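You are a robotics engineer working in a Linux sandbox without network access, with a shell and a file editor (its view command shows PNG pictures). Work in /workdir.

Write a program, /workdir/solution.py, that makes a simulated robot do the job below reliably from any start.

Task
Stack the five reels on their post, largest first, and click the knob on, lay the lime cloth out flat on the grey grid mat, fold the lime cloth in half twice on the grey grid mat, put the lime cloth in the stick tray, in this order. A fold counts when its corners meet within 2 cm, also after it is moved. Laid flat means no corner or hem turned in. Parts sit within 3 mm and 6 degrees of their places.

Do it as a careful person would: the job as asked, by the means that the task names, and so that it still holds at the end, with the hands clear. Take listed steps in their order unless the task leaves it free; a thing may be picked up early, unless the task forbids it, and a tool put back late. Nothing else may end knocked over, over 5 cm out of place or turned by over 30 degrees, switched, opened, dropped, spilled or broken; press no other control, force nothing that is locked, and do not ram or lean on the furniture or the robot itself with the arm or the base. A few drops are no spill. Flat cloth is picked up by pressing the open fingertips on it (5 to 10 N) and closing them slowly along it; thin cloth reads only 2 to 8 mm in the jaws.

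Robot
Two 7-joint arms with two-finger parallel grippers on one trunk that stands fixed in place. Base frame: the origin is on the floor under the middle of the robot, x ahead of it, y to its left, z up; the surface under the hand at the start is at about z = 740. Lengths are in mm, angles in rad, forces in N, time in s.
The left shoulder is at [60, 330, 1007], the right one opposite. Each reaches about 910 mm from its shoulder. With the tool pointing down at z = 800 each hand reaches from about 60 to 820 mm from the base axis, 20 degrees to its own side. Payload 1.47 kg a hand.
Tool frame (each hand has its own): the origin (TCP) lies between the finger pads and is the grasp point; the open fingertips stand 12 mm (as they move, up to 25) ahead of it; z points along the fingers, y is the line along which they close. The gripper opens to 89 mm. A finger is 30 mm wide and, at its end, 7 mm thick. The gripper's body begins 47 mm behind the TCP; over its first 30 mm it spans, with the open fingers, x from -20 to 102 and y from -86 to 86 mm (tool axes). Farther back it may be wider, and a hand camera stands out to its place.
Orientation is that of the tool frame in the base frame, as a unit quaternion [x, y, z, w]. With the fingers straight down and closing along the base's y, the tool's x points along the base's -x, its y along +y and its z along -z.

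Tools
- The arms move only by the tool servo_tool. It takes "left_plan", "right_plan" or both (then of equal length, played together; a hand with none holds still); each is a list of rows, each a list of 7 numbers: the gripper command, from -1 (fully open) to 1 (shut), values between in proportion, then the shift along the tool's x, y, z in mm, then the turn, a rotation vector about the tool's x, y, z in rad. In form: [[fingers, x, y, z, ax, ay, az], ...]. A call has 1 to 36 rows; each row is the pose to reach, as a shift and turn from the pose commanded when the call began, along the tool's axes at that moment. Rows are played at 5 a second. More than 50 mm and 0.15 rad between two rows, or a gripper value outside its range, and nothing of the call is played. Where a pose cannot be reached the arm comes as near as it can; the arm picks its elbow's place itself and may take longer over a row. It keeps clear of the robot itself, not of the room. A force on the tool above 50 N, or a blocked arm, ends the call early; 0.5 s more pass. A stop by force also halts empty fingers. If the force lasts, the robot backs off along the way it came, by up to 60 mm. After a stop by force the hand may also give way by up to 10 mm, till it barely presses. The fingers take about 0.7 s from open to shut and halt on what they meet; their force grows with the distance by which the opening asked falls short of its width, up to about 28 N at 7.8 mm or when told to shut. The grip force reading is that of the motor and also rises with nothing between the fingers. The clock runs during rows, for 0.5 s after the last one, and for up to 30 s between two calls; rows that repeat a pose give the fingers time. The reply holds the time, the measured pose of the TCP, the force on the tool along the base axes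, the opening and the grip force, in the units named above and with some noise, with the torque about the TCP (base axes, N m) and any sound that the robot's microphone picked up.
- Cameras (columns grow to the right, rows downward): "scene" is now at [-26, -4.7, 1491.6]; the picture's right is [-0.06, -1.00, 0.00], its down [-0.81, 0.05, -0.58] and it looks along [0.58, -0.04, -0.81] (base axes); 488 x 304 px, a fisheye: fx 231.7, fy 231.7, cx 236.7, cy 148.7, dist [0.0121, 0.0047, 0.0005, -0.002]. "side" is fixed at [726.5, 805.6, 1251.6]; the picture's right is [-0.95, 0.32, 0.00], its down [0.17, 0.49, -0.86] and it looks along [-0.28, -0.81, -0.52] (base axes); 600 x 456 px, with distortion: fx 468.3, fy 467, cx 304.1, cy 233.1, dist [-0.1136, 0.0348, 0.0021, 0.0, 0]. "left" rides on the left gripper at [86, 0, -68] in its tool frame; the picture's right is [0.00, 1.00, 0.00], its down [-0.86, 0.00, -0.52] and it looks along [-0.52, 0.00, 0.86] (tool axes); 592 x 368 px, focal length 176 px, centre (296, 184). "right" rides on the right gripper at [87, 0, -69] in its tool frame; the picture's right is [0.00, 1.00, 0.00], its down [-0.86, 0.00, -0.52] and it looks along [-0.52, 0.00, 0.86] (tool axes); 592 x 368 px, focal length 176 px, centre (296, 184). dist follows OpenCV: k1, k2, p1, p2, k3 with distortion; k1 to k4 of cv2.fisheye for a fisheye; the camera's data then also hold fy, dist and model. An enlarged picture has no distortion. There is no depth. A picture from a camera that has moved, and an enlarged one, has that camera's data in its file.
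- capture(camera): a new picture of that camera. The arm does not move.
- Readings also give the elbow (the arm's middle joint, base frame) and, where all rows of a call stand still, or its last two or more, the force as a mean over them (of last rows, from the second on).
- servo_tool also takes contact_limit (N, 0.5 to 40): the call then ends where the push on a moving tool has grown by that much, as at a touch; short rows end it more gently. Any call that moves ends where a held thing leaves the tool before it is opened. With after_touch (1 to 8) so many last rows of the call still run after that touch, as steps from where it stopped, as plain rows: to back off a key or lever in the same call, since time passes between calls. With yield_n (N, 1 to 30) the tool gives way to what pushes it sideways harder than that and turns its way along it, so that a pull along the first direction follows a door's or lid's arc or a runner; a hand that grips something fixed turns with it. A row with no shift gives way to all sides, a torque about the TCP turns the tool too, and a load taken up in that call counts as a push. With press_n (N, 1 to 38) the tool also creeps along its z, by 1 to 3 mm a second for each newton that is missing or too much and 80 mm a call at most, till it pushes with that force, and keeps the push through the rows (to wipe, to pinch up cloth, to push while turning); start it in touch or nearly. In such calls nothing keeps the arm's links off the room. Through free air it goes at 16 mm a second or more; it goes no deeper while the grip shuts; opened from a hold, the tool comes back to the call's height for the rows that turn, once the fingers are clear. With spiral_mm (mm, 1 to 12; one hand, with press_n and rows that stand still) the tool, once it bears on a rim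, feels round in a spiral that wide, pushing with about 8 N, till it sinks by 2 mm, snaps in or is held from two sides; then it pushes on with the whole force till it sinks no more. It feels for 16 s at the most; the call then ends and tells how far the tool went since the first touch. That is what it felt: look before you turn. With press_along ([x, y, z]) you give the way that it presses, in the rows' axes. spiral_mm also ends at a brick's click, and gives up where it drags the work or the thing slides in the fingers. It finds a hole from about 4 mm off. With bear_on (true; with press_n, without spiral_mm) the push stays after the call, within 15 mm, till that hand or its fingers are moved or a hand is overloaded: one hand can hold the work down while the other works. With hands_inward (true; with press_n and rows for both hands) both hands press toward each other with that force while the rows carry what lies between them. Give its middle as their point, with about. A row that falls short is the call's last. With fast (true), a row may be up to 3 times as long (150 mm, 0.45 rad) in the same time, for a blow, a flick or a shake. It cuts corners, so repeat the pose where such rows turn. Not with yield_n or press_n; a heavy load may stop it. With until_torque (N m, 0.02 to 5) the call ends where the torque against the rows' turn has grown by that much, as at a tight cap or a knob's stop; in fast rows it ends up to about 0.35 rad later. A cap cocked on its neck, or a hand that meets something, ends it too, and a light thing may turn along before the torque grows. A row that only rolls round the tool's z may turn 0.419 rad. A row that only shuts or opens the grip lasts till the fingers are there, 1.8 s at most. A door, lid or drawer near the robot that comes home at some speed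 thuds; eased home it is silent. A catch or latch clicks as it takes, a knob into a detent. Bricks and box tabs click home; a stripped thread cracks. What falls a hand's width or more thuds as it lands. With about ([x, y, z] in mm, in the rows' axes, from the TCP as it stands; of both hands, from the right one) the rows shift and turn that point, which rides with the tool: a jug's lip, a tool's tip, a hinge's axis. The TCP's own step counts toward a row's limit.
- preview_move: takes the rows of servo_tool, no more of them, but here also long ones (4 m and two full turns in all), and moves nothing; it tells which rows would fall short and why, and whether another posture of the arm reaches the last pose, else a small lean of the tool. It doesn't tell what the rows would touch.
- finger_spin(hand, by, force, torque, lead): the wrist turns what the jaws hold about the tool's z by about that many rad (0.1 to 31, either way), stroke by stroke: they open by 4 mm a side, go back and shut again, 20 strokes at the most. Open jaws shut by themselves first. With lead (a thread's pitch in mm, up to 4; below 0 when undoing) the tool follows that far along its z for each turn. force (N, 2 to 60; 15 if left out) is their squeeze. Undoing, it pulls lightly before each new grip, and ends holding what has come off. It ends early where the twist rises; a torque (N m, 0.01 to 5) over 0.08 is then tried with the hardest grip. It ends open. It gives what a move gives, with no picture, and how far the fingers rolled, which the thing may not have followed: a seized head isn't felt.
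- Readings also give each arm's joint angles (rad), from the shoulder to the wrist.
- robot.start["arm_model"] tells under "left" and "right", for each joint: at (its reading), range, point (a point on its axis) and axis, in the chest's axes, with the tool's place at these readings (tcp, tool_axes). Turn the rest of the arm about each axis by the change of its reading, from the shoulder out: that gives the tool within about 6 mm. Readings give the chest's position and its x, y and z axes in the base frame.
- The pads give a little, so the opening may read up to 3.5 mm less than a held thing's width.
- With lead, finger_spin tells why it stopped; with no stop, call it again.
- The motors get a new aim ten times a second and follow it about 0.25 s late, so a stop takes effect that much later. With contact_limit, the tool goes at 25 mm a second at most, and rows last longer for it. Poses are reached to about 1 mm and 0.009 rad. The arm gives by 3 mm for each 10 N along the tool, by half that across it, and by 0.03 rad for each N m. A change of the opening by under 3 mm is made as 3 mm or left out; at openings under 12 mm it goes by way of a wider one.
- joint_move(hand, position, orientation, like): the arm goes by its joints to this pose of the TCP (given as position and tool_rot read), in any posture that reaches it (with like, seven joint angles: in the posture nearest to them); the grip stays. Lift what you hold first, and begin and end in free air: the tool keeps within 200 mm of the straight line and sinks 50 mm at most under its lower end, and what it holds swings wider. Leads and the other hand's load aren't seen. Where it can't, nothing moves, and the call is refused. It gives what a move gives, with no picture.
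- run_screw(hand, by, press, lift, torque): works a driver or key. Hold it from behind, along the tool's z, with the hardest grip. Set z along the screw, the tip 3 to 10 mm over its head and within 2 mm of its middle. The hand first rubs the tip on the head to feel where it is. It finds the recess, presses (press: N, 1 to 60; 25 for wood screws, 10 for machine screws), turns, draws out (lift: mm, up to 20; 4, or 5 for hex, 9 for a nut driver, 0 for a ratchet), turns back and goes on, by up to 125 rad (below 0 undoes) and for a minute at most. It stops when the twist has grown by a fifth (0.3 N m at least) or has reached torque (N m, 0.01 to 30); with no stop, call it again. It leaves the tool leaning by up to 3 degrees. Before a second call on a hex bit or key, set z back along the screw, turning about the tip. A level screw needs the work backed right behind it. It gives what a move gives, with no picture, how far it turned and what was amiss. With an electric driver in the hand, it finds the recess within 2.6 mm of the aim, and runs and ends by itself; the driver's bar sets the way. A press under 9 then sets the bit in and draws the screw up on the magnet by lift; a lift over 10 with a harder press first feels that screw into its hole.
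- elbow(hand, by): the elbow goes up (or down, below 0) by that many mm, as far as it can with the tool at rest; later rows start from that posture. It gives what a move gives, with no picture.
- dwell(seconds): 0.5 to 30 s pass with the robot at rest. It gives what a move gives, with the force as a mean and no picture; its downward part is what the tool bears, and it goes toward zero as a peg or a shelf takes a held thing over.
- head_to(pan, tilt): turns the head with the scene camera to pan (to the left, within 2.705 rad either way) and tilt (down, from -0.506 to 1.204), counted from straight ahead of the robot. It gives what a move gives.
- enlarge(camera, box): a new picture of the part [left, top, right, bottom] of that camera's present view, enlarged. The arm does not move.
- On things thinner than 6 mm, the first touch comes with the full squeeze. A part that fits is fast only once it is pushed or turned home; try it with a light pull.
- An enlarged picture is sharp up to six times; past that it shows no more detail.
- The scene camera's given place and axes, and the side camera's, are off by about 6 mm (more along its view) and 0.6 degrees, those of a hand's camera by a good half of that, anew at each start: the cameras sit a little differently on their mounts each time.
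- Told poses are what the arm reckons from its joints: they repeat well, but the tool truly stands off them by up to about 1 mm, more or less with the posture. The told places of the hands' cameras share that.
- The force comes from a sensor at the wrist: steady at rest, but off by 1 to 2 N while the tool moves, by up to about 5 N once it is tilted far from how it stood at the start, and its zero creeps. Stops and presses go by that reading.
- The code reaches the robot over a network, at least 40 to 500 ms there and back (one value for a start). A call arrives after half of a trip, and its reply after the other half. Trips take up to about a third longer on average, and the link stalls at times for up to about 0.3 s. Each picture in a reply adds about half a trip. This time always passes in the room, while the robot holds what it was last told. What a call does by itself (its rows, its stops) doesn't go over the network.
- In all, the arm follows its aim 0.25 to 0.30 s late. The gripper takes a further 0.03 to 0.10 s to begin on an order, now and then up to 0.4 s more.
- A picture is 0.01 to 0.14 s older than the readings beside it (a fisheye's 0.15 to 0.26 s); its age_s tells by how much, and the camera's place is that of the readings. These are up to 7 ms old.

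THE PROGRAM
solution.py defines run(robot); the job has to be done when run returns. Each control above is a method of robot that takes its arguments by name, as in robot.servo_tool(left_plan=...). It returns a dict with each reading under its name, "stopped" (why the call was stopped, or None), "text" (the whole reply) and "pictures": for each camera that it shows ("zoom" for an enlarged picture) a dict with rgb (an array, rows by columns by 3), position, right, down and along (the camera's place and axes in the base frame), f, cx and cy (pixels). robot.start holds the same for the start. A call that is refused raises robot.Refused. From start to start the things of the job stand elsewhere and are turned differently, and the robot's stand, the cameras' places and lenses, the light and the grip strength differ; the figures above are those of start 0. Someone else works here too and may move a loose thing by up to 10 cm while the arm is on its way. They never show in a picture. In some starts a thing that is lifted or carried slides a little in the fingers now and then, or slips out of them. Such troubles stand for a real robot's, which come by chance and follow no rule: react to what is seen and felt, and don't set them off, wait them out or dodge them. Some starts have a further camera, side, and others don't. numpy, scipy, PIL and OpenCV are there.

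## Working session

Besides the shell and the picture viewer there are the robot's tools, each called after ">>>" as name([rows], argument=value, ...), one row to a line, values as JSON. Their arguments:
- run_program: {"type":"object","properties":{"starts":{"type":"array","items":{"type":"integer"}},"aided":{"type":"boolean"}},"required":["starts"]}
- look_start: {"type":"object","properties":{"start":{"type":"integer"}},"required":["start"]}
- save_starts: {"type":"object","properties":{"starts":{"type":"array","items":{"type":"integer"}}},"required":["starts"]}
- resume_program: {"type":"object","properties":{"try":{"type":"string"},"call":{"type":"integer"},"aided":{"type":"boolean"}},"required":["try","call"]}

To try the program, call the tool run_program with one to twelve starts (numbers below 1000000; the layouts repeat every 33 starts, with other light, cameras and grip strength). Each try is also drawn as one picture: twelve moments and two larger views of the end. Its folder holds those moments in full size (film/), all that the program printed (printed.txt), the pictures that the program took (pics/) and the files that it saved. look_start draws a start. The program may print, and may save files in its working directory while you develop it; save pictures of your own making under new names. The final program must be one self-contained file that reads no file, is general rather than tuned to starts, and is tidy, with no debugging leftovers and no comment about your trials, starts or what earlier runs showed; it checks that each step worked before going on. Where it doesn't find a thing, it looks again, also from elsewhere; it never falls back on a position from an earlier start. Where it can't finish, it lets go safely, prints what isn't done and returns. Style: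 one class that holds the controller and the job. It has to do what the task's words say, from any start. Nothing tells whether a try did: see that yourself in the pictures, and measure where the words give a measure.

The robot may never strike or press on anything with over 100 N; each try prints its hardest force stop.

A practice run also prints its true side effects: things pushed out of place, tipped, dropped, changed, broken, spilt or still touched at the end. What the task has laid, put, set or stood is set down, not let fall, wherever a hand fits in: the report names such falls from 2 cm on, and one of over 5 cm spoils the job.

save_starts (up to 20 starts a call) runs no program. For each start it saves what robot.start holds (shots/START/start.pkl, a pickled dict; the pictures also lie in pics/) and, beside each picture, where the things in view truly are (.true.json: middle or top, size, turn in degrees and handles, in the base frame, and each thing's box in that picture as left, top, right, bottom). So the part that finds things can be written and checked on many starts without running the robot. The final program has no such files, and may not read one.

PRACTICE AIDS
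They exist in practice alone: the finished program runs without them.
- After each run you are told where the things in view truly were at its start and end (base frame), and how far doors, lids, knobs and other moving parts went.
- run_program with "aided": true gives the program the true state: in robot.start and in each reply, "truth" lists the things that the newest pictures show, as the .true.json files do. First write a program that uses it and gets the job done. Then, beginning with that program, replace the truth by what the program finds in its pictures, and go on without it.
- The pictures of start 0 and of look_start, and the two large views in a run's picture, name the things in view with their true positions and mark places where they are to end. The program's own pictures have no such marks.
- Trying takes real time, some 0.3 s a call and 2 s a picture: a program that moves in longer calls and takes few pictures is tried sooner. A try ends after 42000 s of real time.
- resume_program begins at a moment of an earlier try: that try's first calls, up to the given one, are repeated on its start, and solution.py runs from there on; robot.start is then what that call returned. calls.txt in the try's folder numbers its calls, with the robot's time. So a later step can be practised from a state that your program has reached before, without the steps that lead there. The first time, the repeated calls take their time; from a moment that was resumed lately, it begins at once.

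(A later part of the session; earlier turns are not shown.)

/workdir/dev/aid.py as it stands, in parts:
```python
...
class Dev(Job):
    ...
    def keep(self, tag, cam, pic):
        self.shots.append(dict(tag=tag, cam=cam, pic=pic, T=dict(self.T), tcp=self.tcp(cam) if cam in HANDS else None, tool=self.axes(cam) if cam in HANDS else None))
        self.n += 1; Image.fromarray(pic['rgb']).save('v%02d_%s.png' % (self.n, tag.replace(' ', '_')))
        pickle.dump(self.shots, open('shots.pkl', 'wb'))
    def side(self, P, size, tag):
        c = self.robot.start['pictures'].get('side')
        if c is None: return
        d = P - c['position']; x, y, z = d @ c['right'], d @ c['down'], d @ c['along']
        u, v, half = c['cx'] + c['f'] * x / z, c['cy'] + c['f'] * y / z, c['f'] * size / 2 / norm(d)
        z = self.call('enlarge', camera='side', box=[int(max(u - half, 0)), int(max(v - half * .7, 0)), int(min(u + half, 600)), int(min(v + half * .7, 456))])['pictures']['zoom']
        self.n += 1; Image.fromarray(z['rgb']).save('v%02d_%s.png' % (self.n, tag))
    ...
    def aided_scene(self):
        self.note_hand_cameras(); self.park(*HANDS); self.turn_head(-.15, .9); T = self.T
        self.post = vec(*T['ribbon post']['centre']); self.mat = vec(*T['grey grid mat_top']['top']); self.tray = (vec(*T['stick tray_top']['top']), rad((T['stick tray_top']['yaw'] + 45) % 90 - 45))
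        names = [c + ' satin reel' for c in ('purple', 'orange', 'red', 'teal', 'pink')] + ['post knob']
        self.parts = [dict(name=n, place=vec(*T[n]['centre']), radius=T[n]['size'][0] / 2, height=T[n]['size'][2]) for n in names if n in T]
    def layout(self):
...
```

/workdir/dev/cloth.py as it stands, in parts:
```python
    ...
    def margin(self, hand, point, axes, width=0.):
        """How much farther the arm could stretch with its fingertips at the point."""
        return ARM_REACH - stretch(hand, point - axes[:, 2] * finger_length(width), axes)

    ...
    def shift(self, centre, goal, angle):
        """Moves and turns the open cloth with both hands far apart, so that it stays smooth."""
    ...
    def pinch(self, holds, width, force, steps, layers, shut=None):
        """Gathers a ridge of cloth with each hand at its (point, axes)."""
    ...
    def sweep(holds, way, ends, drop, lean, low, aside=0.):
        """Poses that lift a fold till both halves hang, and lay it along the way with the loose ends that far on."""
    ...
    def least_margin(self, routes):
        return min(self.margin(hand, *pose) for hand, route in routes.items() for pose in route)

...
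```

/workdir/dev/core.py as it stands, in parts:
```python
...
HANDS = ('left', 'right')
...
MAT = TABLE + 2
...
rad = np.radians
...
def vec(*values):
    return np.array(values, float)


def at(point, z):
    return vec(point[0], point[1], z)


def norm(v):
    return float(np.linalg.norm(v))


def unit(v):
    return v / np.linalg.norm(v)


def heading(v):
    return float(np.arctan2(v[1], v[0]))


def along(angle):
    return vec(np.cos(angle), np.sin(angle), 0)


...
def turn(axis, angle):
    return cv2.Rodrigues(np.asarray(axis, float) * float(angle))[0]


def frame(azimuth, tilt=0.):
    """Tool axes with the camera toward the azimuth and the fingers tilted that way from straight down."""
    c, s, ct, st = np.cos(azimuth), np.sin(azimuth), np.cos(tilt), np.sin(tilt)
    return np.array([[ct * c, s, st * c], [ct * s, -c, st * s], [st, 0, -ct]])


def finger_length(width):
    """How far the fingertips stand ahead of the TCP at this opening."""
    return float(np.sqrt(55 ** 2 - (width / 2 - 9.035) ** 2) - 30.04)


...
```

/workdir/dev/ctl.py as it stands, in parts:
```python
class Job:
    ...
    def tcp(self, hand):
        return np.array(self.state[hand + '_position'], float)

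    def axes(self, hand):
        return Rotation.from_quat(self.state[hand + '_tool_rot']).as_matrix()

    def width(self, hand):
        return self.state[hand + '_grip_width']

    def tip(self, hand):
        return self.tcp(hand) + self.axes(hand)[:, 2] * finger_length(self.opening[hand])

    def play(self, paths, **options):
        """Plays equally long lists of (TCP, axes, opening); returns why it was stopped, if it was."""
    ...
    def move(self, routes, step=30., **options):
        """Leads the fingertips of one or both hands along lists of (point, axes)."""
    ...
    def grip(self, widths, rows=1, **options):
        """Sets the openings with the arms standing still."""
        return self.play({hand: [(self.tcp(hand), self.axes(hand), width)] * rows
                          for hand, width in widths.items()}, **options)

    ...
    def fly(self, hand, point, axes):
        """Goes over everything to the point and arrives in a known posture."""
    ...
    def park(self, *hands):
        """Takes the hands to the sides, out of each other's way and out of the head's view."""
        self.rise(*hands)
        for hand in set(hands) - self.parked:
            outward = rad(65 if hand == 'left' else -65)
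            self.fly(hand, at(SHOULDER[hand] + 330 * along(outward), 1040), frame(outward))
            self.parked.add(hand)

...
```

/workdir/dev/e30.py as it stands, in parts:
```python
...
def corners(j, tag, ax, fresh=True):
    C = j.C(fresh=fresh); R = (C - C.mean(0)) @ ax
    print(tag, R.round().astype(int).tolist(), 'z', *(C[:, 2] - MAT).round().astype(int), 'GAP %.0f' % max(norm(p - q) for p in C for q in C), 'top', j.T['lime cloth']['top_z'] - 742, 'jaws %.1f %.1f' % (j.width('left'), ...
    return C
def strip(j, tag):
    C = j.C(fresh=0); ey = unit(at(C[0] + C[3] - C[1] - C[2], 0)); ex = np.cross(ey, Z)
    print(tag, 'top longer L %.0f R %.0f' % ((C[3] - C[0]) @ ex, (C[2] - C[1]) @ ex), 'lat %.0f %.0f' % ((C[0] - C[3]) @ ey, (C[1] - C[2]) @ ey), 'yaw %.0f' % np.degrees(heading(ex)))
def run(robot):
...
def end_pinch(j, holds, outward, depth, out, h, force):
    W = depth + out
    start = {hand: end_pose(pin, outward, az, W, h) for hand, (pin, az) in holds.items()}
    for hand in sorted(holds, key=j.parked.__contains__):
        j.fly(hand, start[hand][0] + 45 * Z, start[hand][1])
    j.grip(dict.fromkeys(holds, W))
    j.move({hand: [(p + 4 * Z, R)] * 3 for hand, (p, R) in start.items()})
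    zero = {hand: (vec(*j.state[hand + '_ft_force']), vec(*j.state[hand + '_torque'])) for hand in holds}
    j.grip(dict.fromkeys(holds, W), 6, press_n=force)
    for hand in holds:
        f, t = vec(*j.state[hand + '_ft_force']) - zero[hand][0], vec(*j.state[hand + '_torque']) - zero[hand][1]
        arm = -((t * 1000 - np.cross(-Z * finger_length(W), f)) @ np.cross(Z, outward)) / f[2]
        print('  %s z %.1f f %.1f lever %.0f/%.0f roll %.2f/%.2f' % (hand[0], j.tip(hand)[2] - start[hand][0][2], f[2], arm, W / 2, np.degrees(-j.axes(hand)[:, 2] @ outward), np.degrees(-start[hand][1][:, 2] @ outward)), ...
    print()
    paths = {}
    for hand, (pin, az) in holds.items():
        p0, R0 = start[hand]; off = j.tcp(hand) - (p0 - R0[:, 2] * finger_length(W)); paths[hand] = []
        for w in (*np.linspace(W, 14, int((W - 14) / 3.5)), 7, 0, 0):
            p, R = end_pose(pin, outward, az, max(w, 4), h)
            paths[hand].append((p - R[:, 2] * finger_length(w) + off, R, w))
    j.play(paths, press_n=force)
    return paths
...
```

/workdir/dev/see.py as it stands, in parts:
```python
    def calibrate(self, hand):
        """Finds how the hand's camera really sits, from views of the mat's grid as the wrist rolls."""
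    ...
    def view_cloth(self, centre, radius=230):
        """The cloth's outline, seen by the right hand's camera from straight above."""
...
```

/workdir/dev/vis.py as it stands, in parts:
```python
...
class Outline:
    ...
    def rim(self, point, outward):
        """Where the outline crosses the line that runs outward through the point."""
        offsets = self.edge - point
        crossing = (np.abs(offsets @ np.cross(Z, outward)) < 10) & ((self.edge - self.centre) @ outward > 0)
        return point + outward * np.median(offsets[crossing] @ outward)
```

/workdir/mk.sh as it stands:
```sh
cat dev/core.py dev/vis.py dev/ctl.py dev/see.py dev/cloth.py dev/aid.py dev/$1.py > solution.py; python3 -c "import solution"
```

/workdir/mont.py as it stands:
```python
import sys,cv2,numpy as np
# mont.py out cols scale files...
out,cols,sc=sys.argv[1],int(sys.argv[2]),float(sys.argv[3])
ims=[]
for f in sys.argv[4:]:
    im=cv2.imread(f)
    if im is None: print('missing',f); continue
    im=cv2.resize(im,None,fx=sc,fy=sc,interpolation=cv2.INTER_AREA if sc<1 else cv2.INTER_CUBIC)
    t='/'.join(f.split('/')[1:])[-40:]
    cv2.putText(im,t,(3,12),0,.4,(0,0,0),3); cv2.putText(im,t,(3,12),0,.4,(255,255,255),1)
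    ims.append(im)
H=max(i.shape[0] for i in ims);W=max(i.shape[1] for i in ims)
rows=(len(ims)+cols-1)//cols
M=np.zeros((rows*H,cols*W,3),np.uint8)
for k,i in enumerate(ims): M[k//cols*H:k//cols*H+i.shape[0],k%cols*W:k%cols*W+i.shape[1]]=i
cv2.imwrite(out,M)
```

View /workdir/pics/m.png

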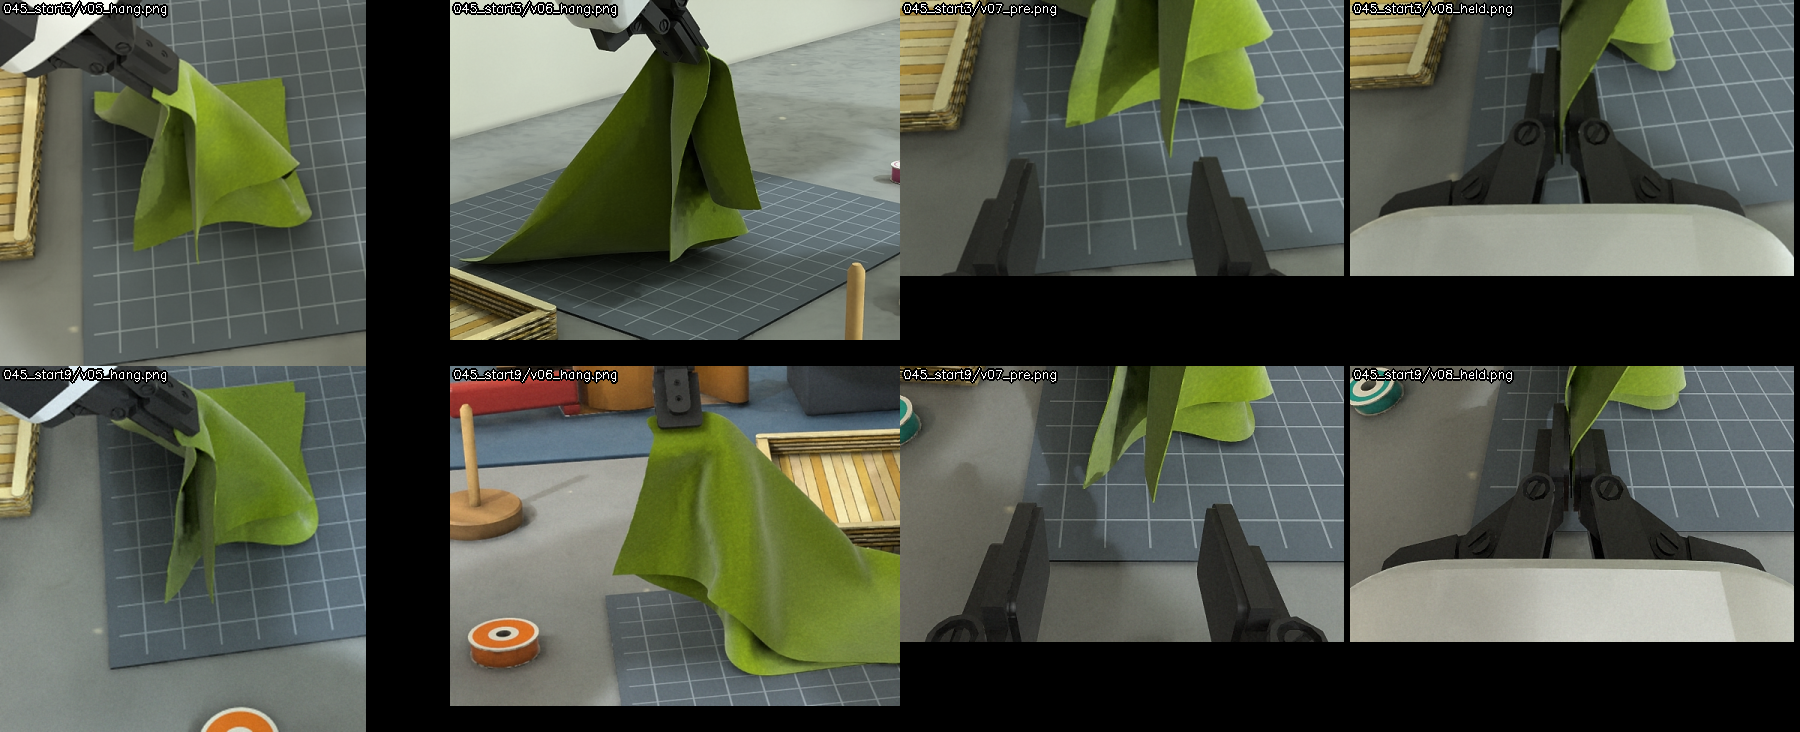

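```bash
cd /workdir && python3 mont.py pics/m.png 4 0.75 runs/046_start3/v05*.png runs/046_start3/v07*.png runs/046_start3/v09*.png runs/046_start3/v11*.png runs/046_start3/v06* runs/046_start3/v08* runs/046_start3/v10* runs/046_start3/v12*  runs/046_start9/v05*.png runs/046_start9/v07*.png runs/046_start9/v09*.png runs/046_start9/v08*.png
```

```text
(no output)
```

View /workdir/pics/m.png

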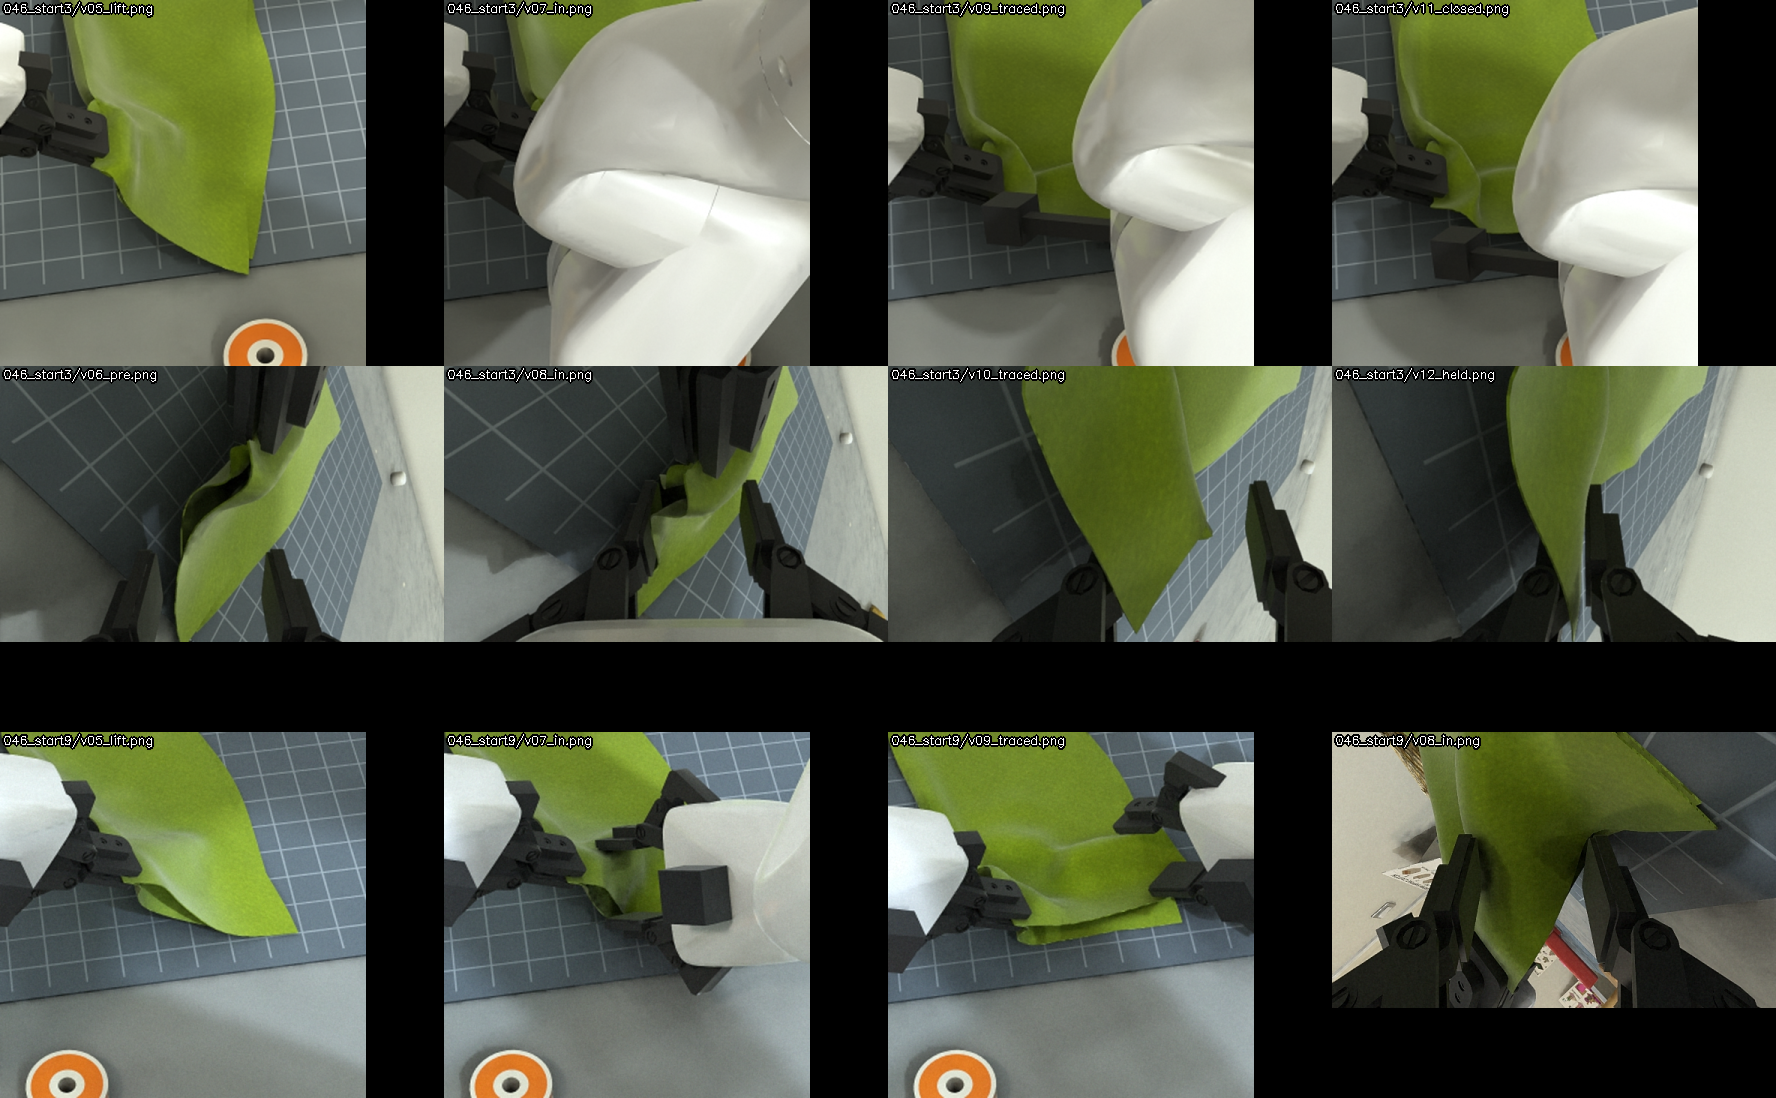

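```bash
cd /workdir
cat > dev/e31.py <<'E'
P = dict(b1l=1.5, b1r=-1, lean=25, tube=-90, minor=100, hi=50, over=0, short=0, d=28, out=10, h=3.6, f=6, inM=27, inC=27, pitch=5, lean2=25, low=8, low2=11)
def corners(j, tag, ax, fresh=True):
    C = j.C(fresh=fresh); R = (C - C.mean(0)) @ ax
    print(tag, R.round().astype(int).tolist(), 'z', *(C[:, 2] - MAT).round().astype(int), 'GAP %.0f' % max(norm(p - q) for p in C for q in C), 'top', j.T['lime cloth']['top_z'] - 742, 'jaws %.1f %.1f' % (j.width('left'), j.width('right')))
    return C
def strip(j, tag, fresh=True):
    C = j.C(fresh=fresh); ey = unit(at(C[0] + C[3] - C[1] - C[2], 0)); ex = np.cross(ey, Z)
    print(tag, 'top longer L %.0f R %.0f' % ((C[3] - C[0]) @ ex, (C[2] - C[1]) @ ex), 'lat %.0f %.0f' % ((C[3] - C[0]) @ ey, (C[2] - C[1]) @ ey), 'yaw %.0f' % np.degrees(heading(ex)))
def run(robot):
    try: go(robot)
    except Exception as e:
        import traceback; print('ERR', repr(e), [f.name for f in traceback.extract_tb(e.__traceback__)][2:6])
def go(robot):
    j = Dev(robot); j.aided_scene(); j.parts = []; j.stacked = 5; mat = j.mat; n = j.layout(); P.update(PAR.get(n, {})); print(PAR.get(n))
    look = j.look; j.tag = 'look'; j.note = lambda *a: None
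    def spy(cam, p, r):
        pic = look(cam, p, r); j.keep(j.tag, cam, pic); return pic
    j.calibrate('right'); j.look = spy; j.peek = lambda tag, p, r: j.keep(tag, 'scene', look('scene', p, r))
    o = j.view_cloth(j.C().mean(0), 240); C = o.corners(along(rad(12))); a = heading(C[2] + C[3] - C[0] - C[1])
    j.shift(C.mean(0), mat + vec(-12, 10, 0), rad(4 if mat[1] > -200 else 8) - a)
    o = j.view_cloth(mat)
    near_left, near_right, far_right, far_left = o.corners(X)
    ahead = unit(far_left + far_right - near_left - near_right); way = -ahead
    left, azimuth = np.cross(Z, ahead), heading(ahead) - np.pi / 2
    points = {'left': o.rim((near_left + far_left) / 2 + P['b1l'] * ahead, left) - 23 * left,
              'right': o.rim((near_right + far_right) / 2 + P['b1r'] * ahead, -left) + 26 * left}
    for pitch in rad(np.arange(0, 40, 2)):
        holds = {'right': (points['right'], frame(azimuth)), 'left': (points['left'], frame(azimuth, pitch))}
        routes = j.sweep(holds, way, o.centre[0] - (mat[0] + P['tube'] + 151), 136, P['lean'], P['low'])
        if j.least_margin({'left': routes['left']}) > 4 and j.margin('left', *holds['left'], 40) > 4: break
    j.pinch(holds, 40, 7, 4, 1)
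    j.move(routes, 12); strip(j, 'F1')
    end = routes['left'][-1][0] - 3 * left
    j.grip({'left': 18}); j.go('left', j.tip('left') - 60 * j.axes('left')[:, 2], step=15); j.park('left')
    start = routes['right'][-1][0]; end = end - P['short'] * left + P['over'] * way; mid = (start + end) / 2; radius = norm(end - start) / 2
    route = []
    for a in np.linspace(0, np.pi, 13)[1:]:
        lean = P['lean'] * np.interp(a, [0, .5, 1, 3.2], [-1, 0, .6, 1])
        radial = -np.cos(a) * left + np.sin(a) * ahead
        p = mid + radius * np.cos(a) * unit(start - end) + P['minor'] * np.sin(a) * ahead
        z = np.interp(a, [0, .6, 1.2, 2.2, 2.9, np.pi], [8, P['hi'] * .8, P['hi'], P['hi'], 24, 12])
        route.append((at(p, MAT + z), turn(-radial, rad(lean)) @ frame(heading(radial))))
    j.move({'right': route[:6]}, 12); j.side(mid + 60 * ahead, 420, 'mid')
    j.move({'right': route[6:]}, 12); j.side(mid + 60 * ahead, 420, 'end')
    j.grip({'right': 18}); j.go('right', j.tip('right') - 60 * j.axes('right')[:, 2], step=15)
    centre = mid + 75 * left + 65 * ahead
    j.tag = 'rough'; o = j.view_cloth(centre, 160); ax = np.c_[ahead, left]; corners(j, 'rough', ax, 0); j.side(centre, 330, 'rough')
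    rehang(j, o, mid, way)
    print(round(time.time() - j.t0))
def rehang(j, o, mid, way):
    mat = j.mat; left = np.cross(way, Z)
    a, b = o.rim(mid + 40 * left, way), o.rim(mid + 120 * left, way); left = unit(at(b - a, 0)); way = np.cross(Z, left); ax = np.c_[-way, left]
    line = (a + b) / 2 - 16 * way; near = o.edge[np.abs((o.edge - line) @ way) < 8]; s = (near - line) @ left
    pins = {'left': line + (s.max() - P['inM']) * left, 'right': line + (s.min() + P['inC']) * left}
    pins = {h: o.rim(p, way) - P['d'] * way for h, p in pins.items()}; print('tube len %.0f' % np.ptp(s))
    base = {'left': frame(heading(left), -rad(P['pitch'])), 'right': frame(heading(-left), -rad(P['pitch']))}
    end_pinch(j, {h: (pins[h], base[h]) for h in HANDS}, way, P['d'], P['out'], P['h'], P['f'])
    corners(j, 'pinched', ax); j.side(line - 60 * way, 300, 'pinched')
    holds = {h: (pins[h], base[h]) for h in HANDS}; drop = 156 - P['d']
    routes = j.sweep(holds, way, line[0] - (mat[0] + P['tube'] + 151), drop, P['lean2'], P['low2'])
    j.move({h: [r[0], r[1], (r[2][0] + 25 * Z, r[2][1]), r[3]] for h, r in routes.items()}, 12); corners(j, 'hang', ax); j.side(j.tip('left') - 80 * Z - 50 * left, 330, 'hang'); j.peek('hang', j.tip('left') - 60 * Z - 50 * left, 130)
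    j.move({h: r[4:] for h, r in routes.items()}, 12); corners(j, 'down', ax)
    j.grip(dict.fromkeys(HANDS, 20)); j.move({h: [(j.tip(h) - 60 * j.axes(h)[:, 2], j.axes(h))] for h in HANDS}, 15)
    centre = (routes['left'][-1][0] + routes['right'][-1][0]) / 2 - 55 * way
    j.tag = 'pack'; o = j.view_cloth(centre, 150); corners(j, 'F2', ax, 0); j.side(centre, 300, 'pack')
    return o
def end_pinch(j, holds, outward, depth, out, h, force):
    W = depth + out
    start = {hand: end_pose(pin, outward, R, W, h) for hand, (pin, R) in holds.items()}
    for hand in sorted(holds, key=j.parked.__contains__):
        j.fly(hand, start[hand][0] + 45 * Z, start[hand][1])
    j.grip(dict.fromkeys(holds, W))
    j.move({hand: [(p + 4 * Z, R)] * 3 for hand, (p, R) in start.items()})
    zero = {hand: (vec(*j.state[hand + '_ft_force']), vec(*j.state[hand + '_torque'])) for hand in holds}
    j.grip(dict.fromkeys(holds, W), 8, press_n=force)
    for hand in holds:
        f, t = vec(*j.state[hand + '_ft_force']) - zero[hand][0], vec(*j.state[hand + '_torque']) - zero[hand][1]
        arm = -((t * 1000 - np.cross(-Z * finger_length(W), f)) @ np.cross(Z, outward)) / f[2]
        print('  %s z %.1f f %.1f lever %.0f/%.0f' % (hand[0], j.tip(hand)[2] - start[hand][0][2], f[2], arm, W / 2), end='')
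    print()
    paths = {}
    for hand, (pin, R) in holds.items():
        p0, R0 = start[hand]; off = j.tcp(hand) - (p0 - R0[:, 2] * finger_length(W)); paths[hand] = []
        for w in (*np.linspace(W, 14, int((W - 14) / 3.5)), 7, 0, 0):
            p, Q = end_pose(pin, outward, R, max(w, 4), h)
            paths[hand].append((p - Q[:, 2] * finger_length(w) + off, Q, w))
    j.play(paths, press_n=force)
def end_pose(pin, outward, R, width, h):
    roll = np.arcsin(h / (max(width, 26) + 7)); axes = turn(np.cross(Z, outward), roll) @ R
    across = np.cos(roll) * outward - np.sin(roll) * Z
    return at(pin, MAT + h) + across * width / 2, axes
PAR = {3: dict(), 9: dict(d=34, h=3., minor=120, hi=65), 7: dict(d=24, h=3., minor=75, hi=60)}
E
sh mk.sh e31
```

```text
(no output)
```

>>> run_program(starts=[3,9,7], aided=true)

```text
start 3: the program ran to its end; ended at 155 s after 89 calls; force stops 0; side effects: none; picture: runs/047_start3/film.png
truly, at the start (base frame, mm): ribbon post middle [318.0, 161.0, 794.0], turned -91.0 degrees; purple satin reel middle [535.0, -385.0, 748.0], turned 10.0 degrees; orange satin reel middle [374.0, -50.0, 748.0], turned -8.0 degrees; red satin reel middle [377.0, -178.0, 748.0], turned 31.0 degrees; teal satin reel middle [489.0, 247.0, 748.0], turned -4.0 degrees; pink satin reel middle [544.0, -313.0, 748.0], turned 133.0 degrees; post knob middle [877.0, -278.0, 750.0], turned -115.0 degrees; lime cloth middle [628.0, -20.0, 742.0], its own corners [[460.0, 125.0, 743.0], [483.0, -177.0, 743.0], [786.0, -159.0, 743.0], [763.0, 142.0, 745.0]], 100% lying open; grey grid mat top [635.0, -55.0, 742.0], turned 90.0 degrees; stick tray top [666.0, 278.0, 744.0], turned -92.0 degrees; stick tray middle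 [666.0, 278.0, 752.0], turned -92.0 degrees
truly, at the end (base frame, mm): ribbon post middle [318.0, 161.0, 794.0], turned -91.0 degrees; purple satin reel middle [535.0, -385.0, 748.0], turned 10.0 degrees; orange satin reel middle [374.0, -50.0, 748.0], turned -8.0 degrees; red satin reel middle [377.0, -178.0, 748.0], turned 31.0 degrees; teal satin reel middle [489.0, 247.0, 748.0], turned -4.0 degrees; pink satin reel middle [544.0, -313.0, 748.0], turned 133.0 degrees; post knob middle [877.0, -278.0, 750.0], turned -115.0 degrees; lime cloth middle [635.0, -11.0, 749.0], its own corners [[721.0, -23.0, 743.0], [689.0, 106.0, 744.0], [691.0, 110.0, 743.0], [716.0, -22.0, 745.0]], 35% lying open; grey grid mat top [635.0, -55.0, 742.0], turned 90.0 degrees; stick tray top [666.0, 278.0, 744.0], turned -92.0 degrees; stick tray middle [666.0, 278.0, 752.0], turned -92.0 degrees; brown shipping carton right bottom flap middle [412.0, 785.0, 745.0], turned to -0.0 degrees (shut 90.0, open 0.0); red tape gun middle [466.0, 594.0, 769.0], turned 10.0 degrees; brown shipping carton back bottom flap middle [408.0, 820.0, 752.0], turned to 0.0 degrees (shut 90.0, open 0.0)
truly, parts that move: brown shipping carton right bottom flap turns from 90 (shut) to 0 (open) degrees: -0 at the start, -0 to -0 on the way, -0 at the end; brown shipping carton back bottom flap turns from 90 (shut) to 0 (open) degrees: 0 at the start, 0 to 0 on the way, 0 at the end
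{}
F1 top longer L -5 R 1 lat -3 -3 yaw 6
rough [[1, 7], [2, -8], [2, -4], [-5, 4]] z 1 4 3 3 GAP 16 top 25.0 jaws 18.0 18.0
tube len 147
  l z 1.4 f 6.0 lever 26/19  r z 1.0 f 5.1 lever 21/19
pinched [[4, 6], [-7, -2], [5, -6], [-2, 2]] z 1 4 3 3 GAP 14 top 33.0 jaws 2.0 4.4
hang [[-37, -48], [37, 48], [38, 53], [-39, -52]] z 1 11 7 3 GAP 130 top 155.0 jaws 2.0 2.0
down [[8, -67], [-6, 65], [-4, 69], [2, -66]] z 1 2 1 3 GAP 136 top 26.0 jaws 2.0 2.0
F2 [[8, -67], [-7, 65], [-4, 68], [3, -66]] z 1 2 1 3 GAP 136 top 25.0 jaws 20.0 20.0
278

start 9: the program ran to its end; ended at 175 s after 89 calls; force stops 0; side effects: none; picture: runs/047_start9/film.png
truly, at the start (base frame, mm): ribbon post middle [397.0, 255.0, 794.0], turned -34.0 degrees; purple satin reel middle [553.0, -371.0, 748.0], turned 69.0 degrees; orange satin reel middle [419.0, 4.0, 748.0], turned 179.0 degrees; red satin reel middle [310.0, -262.0, 748.0], turned -68.0 degrees; teal satin reel middle [595.0, 181.0, 748.0], turned -41.0 degrees; pink satin reel middle [894.0, -367.0, 748.0], turned 137.0 degrees; post knob middle [711.0, -328.0, 750.0], turned -4.0 degrees; lime cloth middle [724.0, -100.0, 742.0], its own corners [[547.0, 34.0, 743.0], [590.0, -266.0, 743.0], [891.0, -228.0, 741.0], [848.0, 71.0, 745.0]], 100% lying open; grey grid mat top [685.0, -105.0, 742.0], turned 90.0 degrees; stick tray top [765.0, 238.0, 744.0], turned -95.0 degrees; stick tray middle [765.0, 238.0, 752.0], turned -95.0 degrees; yellow painting t-shirt middle [640.0, -719.0, 765.0], its own corners (two of the hem, then the upper outer ends) [[630.0, -742.0, 741.0], [624.0, -719.0, 793.0], [590.0, -803.0, 741.0], [600.0, -623.0, 741.0]], the middle of its top edge [767.0, -780.0,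 747.0], 21% lying open; red tape gun middle [516.0, 544.0, 769.0], turned 10.0 degrees; shipping label middle [752.0, 525.0, 815.0], turned -90.0 degrees
truly, at the end (base frame, mm): ribbon post middle [397.0, 255.0, 794.0], turned -34.0 degrees; purple satin reel middle [553.0, -371.0, 748.0], turned 69.0 degrees; orange satin reel middle [419.0, 4.0, 748.0], turned 179.0 degrees; red satin reel middle [310.0, -262.0, 748.0], turned -68.0 degrees; teal satin reel middle [595.0, 181.0, 748.0], turned -41.0 degrees; pink satin reel middle [894.0, -367.0, 748.0], turned 137.0 degrees; post knob middle [711.0, -328.0, 750.0], turned -4.0 degrees; lime cloth middle [682.0, -16.0, 746.0], its own corners [[755.0, 65.0, 743.0], [733.0, 62.0, 746.0], [741.0, 68.0, 745.0], [745.0, 66.0, 745.0]], 27% lying open; grey grid mat top [685.0, -105.0, 742.0], turned 90.0 degrees; stick tray top [765.0, 238.0, 744.0], turned -95.0 degrees; stick tray middle [765.0, 238.0, 752.0], turned -95.0 degrees; brown shipping carton right bottom flap middle [462.0, 735.0, 745.0], turned to -0.0 degrees (shut 90.0, open 0.0); brown shipping carton back bottom flap middle [458.0, 770.0, 752.0], turned to 0.0 degrees (shut 90.0, open 0.0)
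truly, parts that move: brown shipping carton right bottom flap turns from 90 (shut) to 0 (open) degrees: -0 at the start, -0 to -0 on the way, -0 at the end; brown shipping carton back bottom flap turns from 90 (shut) to 0 (open) degrees: 0 at the start, 0 to 0 on the way, 0 at the end
{'d': 34, 'h': 3.0, 'minor': 120, 'hi': 65}
F1 top longer L -4 R -0 lat -7 -4 yaw 5
rough [[-1, 7], [3, -8], [3, -2], [-5, 3]] z 1 4 3 2 GAP 16 top 32.0 jaws 17.8 17.8
tube len 146
  l z 1.3 f 6.5 lever 21/22  r z 1.6 f 5.7 lever 11/22
pinched [[0, 6], [1, -8], [2, -1], [-4, 3]] z 1 4 3 2 GAP 15 top 22.0 jaws 11.5 3.8
hang [[-31, -5], [9, 0], [11, 4], [10, 1]] z 1 25 12 5 GAP 47 top 158.0 jaws 7.3 2.8
down [[12, -1], [-13, -2], [-1, 3], [2, 0]] z 1 4 3 3 GAP 25 top 32.0 jaws 7.3 2.8
F2 [[11, -2], [-11, -2], [-2, 3], [2, 1]] z 1 4 3 3 GAP 22 top 24.0 jaws 20.3 19.6
340

start 7: the program ran to its end; ended at 173 s after 89 calls; force stops 0; side effects: none; picture: runs/047_start7/film.png
truly, at the start (base frame, mm): ribbon post middle [380.0, 125.0, 794.0], turned 61.0 degrees; purple satin reel middle [544.0, -413.0, 748.0], turned -10.0 degrees; orange satin reel middle [396.0, 324.0, 748.0], turned 148.0 degrees; red satin reel middle [418.0, -192.0, 748.0], turned -58.0 degrees; teal satin reel middle [319.0, 295.0, 748.0], turned 52.0 degrees; pink satin reel middle [690.0, -275.0, 748.0], turned 98.0 degrees; post knob middle [479.0, -295.0, 750.0], turned -162.0 degrees; lime cloth middle [647.0, -50.0, 742.0], its own corners [[486.0, 103.0, 743.0], [495.0, -199.0, 743.0], [798.0, -197.0, 743.0], [790.0, 105.0, 745.0]], 100% lying open; grey grid mat top [635.0, -55.0, 742.0], turned 90.0 degrees; stick tray top [597.0, 295.0, 744.0], turned 93.0 degrees;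 stick tray middle [597.0, 295.0, 752.0], turned 93.0 degrees
truly, at the end (base frame, mm): ribbon post middle [380.0, 125.0, 794.0], turned 61.0 degrees; purple satin reel middle [544.0, -413.0, 748.0], turned -10.0 degrees; orange satin reel middle [396.0, 324.0, 748.0], turned 148.0 degrees; red satin reel middle [418.0, -192.0, 748.0], turned -58.0 degrees; teal satin reel middle [319.0, 295.0, 748.0], turned 52.0 degrees; pink satin reel middle [690.0, -275.0, 748.0], turned 98.0 degrees; post knob middle [479.0, -295.0, 750.0], turned -162.0 degrees; lime cloth middle [640.0, 2.0, 753.0], its own corners [[696.0, 23.0, 743.0], [683.0, 99.0, 744.0], [676.0, 118.0, 743.0], [690.0, 20.0, 744.0]], 33% lying open; grey grid mat top [635.0, -55.0, 742.0], turned 90.0 degrees; stick tray top [597.0, 295.0, 744.0], turned 93.0 degrees; stick tray middle [597.0, 295.0, 752.0], turned 93.0 degrees; brown shipping carton right bottom flap middle [412.0, 785.0, 745.0], turned to -0.0 degrees (shut 90.0, open 0.0); red tape gun middle [466.0, 594.0, 769.0], turned 10.0 degrees; brown shipping carton back bottom flap middle [408.0, 820.0, 752.0], turned to 0.0 degrees (shut 90.0, open 0.0)
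truly, parts that move: brown shipping carton right bottom flap turns from 90 (shut) to 0 (open) degrees: -0 at the start, -0 to -0 on the way, -0 at the end; brown shipping carton back bottom flap turns from 90 (shut) to 0 (open) degrees: 0 at the start, 0 to 0 on the way, 0 at the end
{'d': 24, 'h': 3.0, 'minor': 75, 'hi': 60}
F1 top longer L -3 R -0 lat -5 -4 yaw 5
rough [[1, 9], [1, -8], [1, -4], [-3, 4]] z 1 4 3 3 GAP 17 top 26.0 jaws 18.1 18.1
tube len 145
  l z 1.6 f 5.8 lever 6/17  r z 1.2 f 5.6 lever 21/17
pinched [[2, 8], [-3, -8], [3, -4], [-2, 4]] z 1 4 3 3 GAP 17 top 27.0 jaws 1.9 1.9
hang [[-31, -31], [40, 26], [25, 38], [-34, -33]] z 1 17 11 3 GAP 96 top 162.0 jaws 1.9 1.9
down [[6, -42], [0, 32], [-5, 54], [-1, -44]] z 1 2 1 2 GAP 98 top 54.0 jaws 1.9 1.9
F2 [[5, -43], [0, 34], [-5, 54], [-1, -45]] z 1 2 1 2 GAP 99 top 54.0 jaws 20.0 20.0
312
```

```bash
cd /workdir && ls runs/047_start3 | grep v0; python3 mont.py pics/m.png 4 0.75 runs/047_start{3,9,7}/v0{3,4,5,6}*.png
```

```text
v01_look.png
v02_look.png
v03_mid.png
v04_end.png
v05_rough.png
v06_rough.png
v07_pinched.png
v08_hang.png
v09_hang.png
```

View /workdir/pics/m.png

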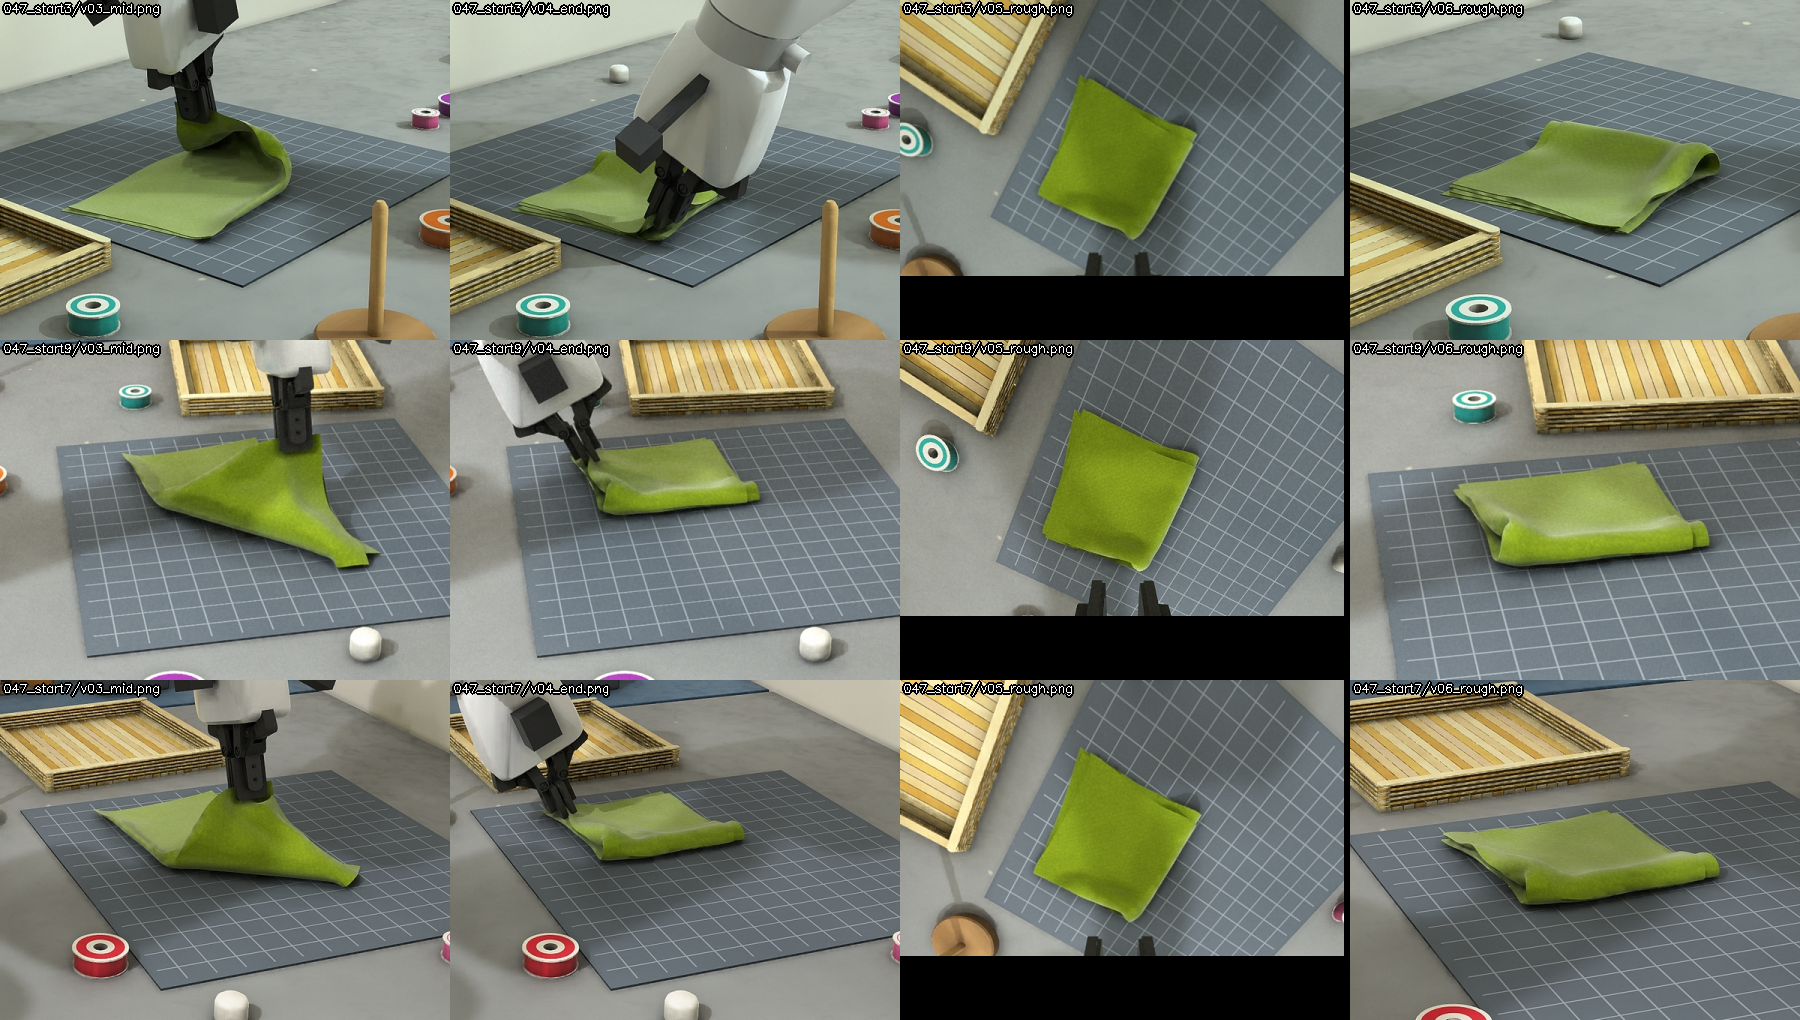

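```bash
cd /workdir
cat summ.py; cat > lay.py <<'E'
import json,numpy as np,pickle
def layout(s):
    T={}
    for cam in ('scene','side','left','right'):
        try: things=json.load(open(f'/workdir/shots/{s}/pics/000_{cam}.true.json'))['things']
        except OSError: continue
        for t in things: T[t['name']+('_top' if 'top' in t else '')]=t
    return T
if __name__=='__main__':
  for s in range(33):
    T=layout(s); m=np.array(T['grey grid mat_top']['top']); t=T.get('stick tray_top'); p=T.get('ribbon post'); c=T['lime cloth']
    print(s,m[:2].astype(int),'tray',None if t is None else ((np.array(t['top'])-m)[:2].astype(int),int((t['yaw']+45)%90-45)),'post',None if p is None else (np.array(p['centre'])-m)[:2].astype(int),'cloth',(np.mean(c['own_corners'],0)-m)[:2].astype(int),c['lies_open'])
E
python3 lay.py | sed 's/array//g'
```

```text
import json,glob,pickle,sys
for i in range(40):
    th={}
    for f in glob.glob(f'shots/{i}/pics/*.true.json'):
        for t in json.load(open(f))['things']:
            th[t['name']+('_top' if 'top' in t else '')]=t
    s=pickle.load(open(f'shots/{i}/start.pkl','rb'))
    g=lambda n:[int(v) for v in th[n].get('centre',th[n].get('top'))[:2]] if n in th else None
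    c=th['lime cloth']
    print(i,len(s['pictures']),'post',g('ribbon post'),*[g(n+' satin reel') for n in 'purple orange red teal pink'.split()],'k',g('post knob'),'mat',g('grey grid mat_top'),'tray',g('stick tray'),'cl',g('lime cloth'),c['top_z'],c['lies_open'])
0 [635 -55] tray (([100, 345]), 5) post [-311  153] cloth [29 10] 1.0
1 [ 635 -155] tray (([ 60, 327]), -2) post [-315  174] cloth [-67  10] 1.0
2 [ 635 -205] tray (([ 89, 350]), 3) post [-251   35] cloth [9 2] 1.0
3 [635 -55] tray (([ 31, 333]), -2) post [-317  216] cloth [-12  37] 1.0
4 [ 635 -155] tray (([ 83, 329]), 2) post [-265  171] cloth [-37  36] 1.0
5 [635 -55] tray (([ 27, 334]), -5) post [-227  274] cloth [  5 -12] 1.0
6 [635 -55] tray (([ 62, 344]), -1) post [-237  -48] cloth [-11  24] 1.0
7 [635 -55] tray (([-38, 350]), 3) post [-255  180] cloth [7 8] 1.0
8 [635 -55] tray (([ 40, 330]), -1) post [-175  240] cloth [10 -2] 1.0
9 [ 685 -105] tray (([ 80, 343]), -5) post [-288  360] cloth [34  7] 1.0
10 [635 -55] tray (([ 60, 346]), 4) post [-145  251] cloth [32 46] 1.0
11 [635 -55] tray (([ 31, 335]), 3) post [-235  -21] cloth [ -7 -17] 1.0
12 [635 -55] tray (([ 39, 328]), -2) post [-266  318] cloth [20  6] 1.0
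13 [ 685 -155] tray (([ 28, 328]), -2) post [-286   21] cloth [-23 -16] 1.0
14 [685 -55] tray (([ 30, 305]), 10) post [-253   -6] cloth [-19   0] 0.45
15 [ 635 -205] tray (([ 97, 342]), -1) post [-139  254] cloth [-39 -21] 1.0
16 [ 685 -105] tray (([ 81, 359]), 1) post [-244  302] cloth [49 20] 1.0
17 [ 685 -205] tray (([ 54, 346]), 5) post [-324   85] cloth [-13  30] 1.0
18 [ 685 -255] tray (([ 50, 325]), 0) post [-239    1] cloth [-1 24] 1.0
19 [ 635 -205] tray (([ 98, 341]), -4) post [-254   44] cloth [ -4 -20] 1.0
20 [ 635 -105] tray (([ 66, 343]), -8) post [-200  165] cloth [ 18 -40] 1.0
21 [635 -55] tray (([101, 349]), -1) post [-288   76] cloth [-33 -28] 1.0
22 [ 685 -255] tray (([ 88, 333]), -5) post [-290   10] cloth [ 1 22] 1.0
23 [ 635 -155] tray (([ 54, 338]), 0) post [-137  322] cloth [ -1 -27] 1.0
24 [635 -55] tray (([ 62, 342]), 6) post [-232  294] cloth [  6 -10] 1.0
25 [ 685 -105] tray (([ 46, 330]), -3) post [-264  122] cloth [  7 -11] 1.0
26 [ 635 -205] tray (([ 41, 330]), -2) post [-237   47] cloth [ 15 -28] 1.0
27 [ 635 -205] tray (([ 22, 274]), -18) post [-239  167] cloth [-19   0] 0.45
28 [ 635 -255] tray (([ 30, 337]), 5) post [-254   54] cloth [30 58] 1.0
29 [ 635 -205] tray (([ 52, 350]), 4) post [-243   89] cloth [43 -3] 1.0
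30 [ 635 -155] tray (([ 44, 344]), 7) post [-315  266] cloth [-10  37] 1.0
31 [ 685 -205] tray (([ 90, 338]), 4) post [-140  387] cloth [ 26 -34] 1.0
32 [ 635 -255] tray (([107, 320]), 0) post [-288  118] cloth [-30 -26] 1.0
```

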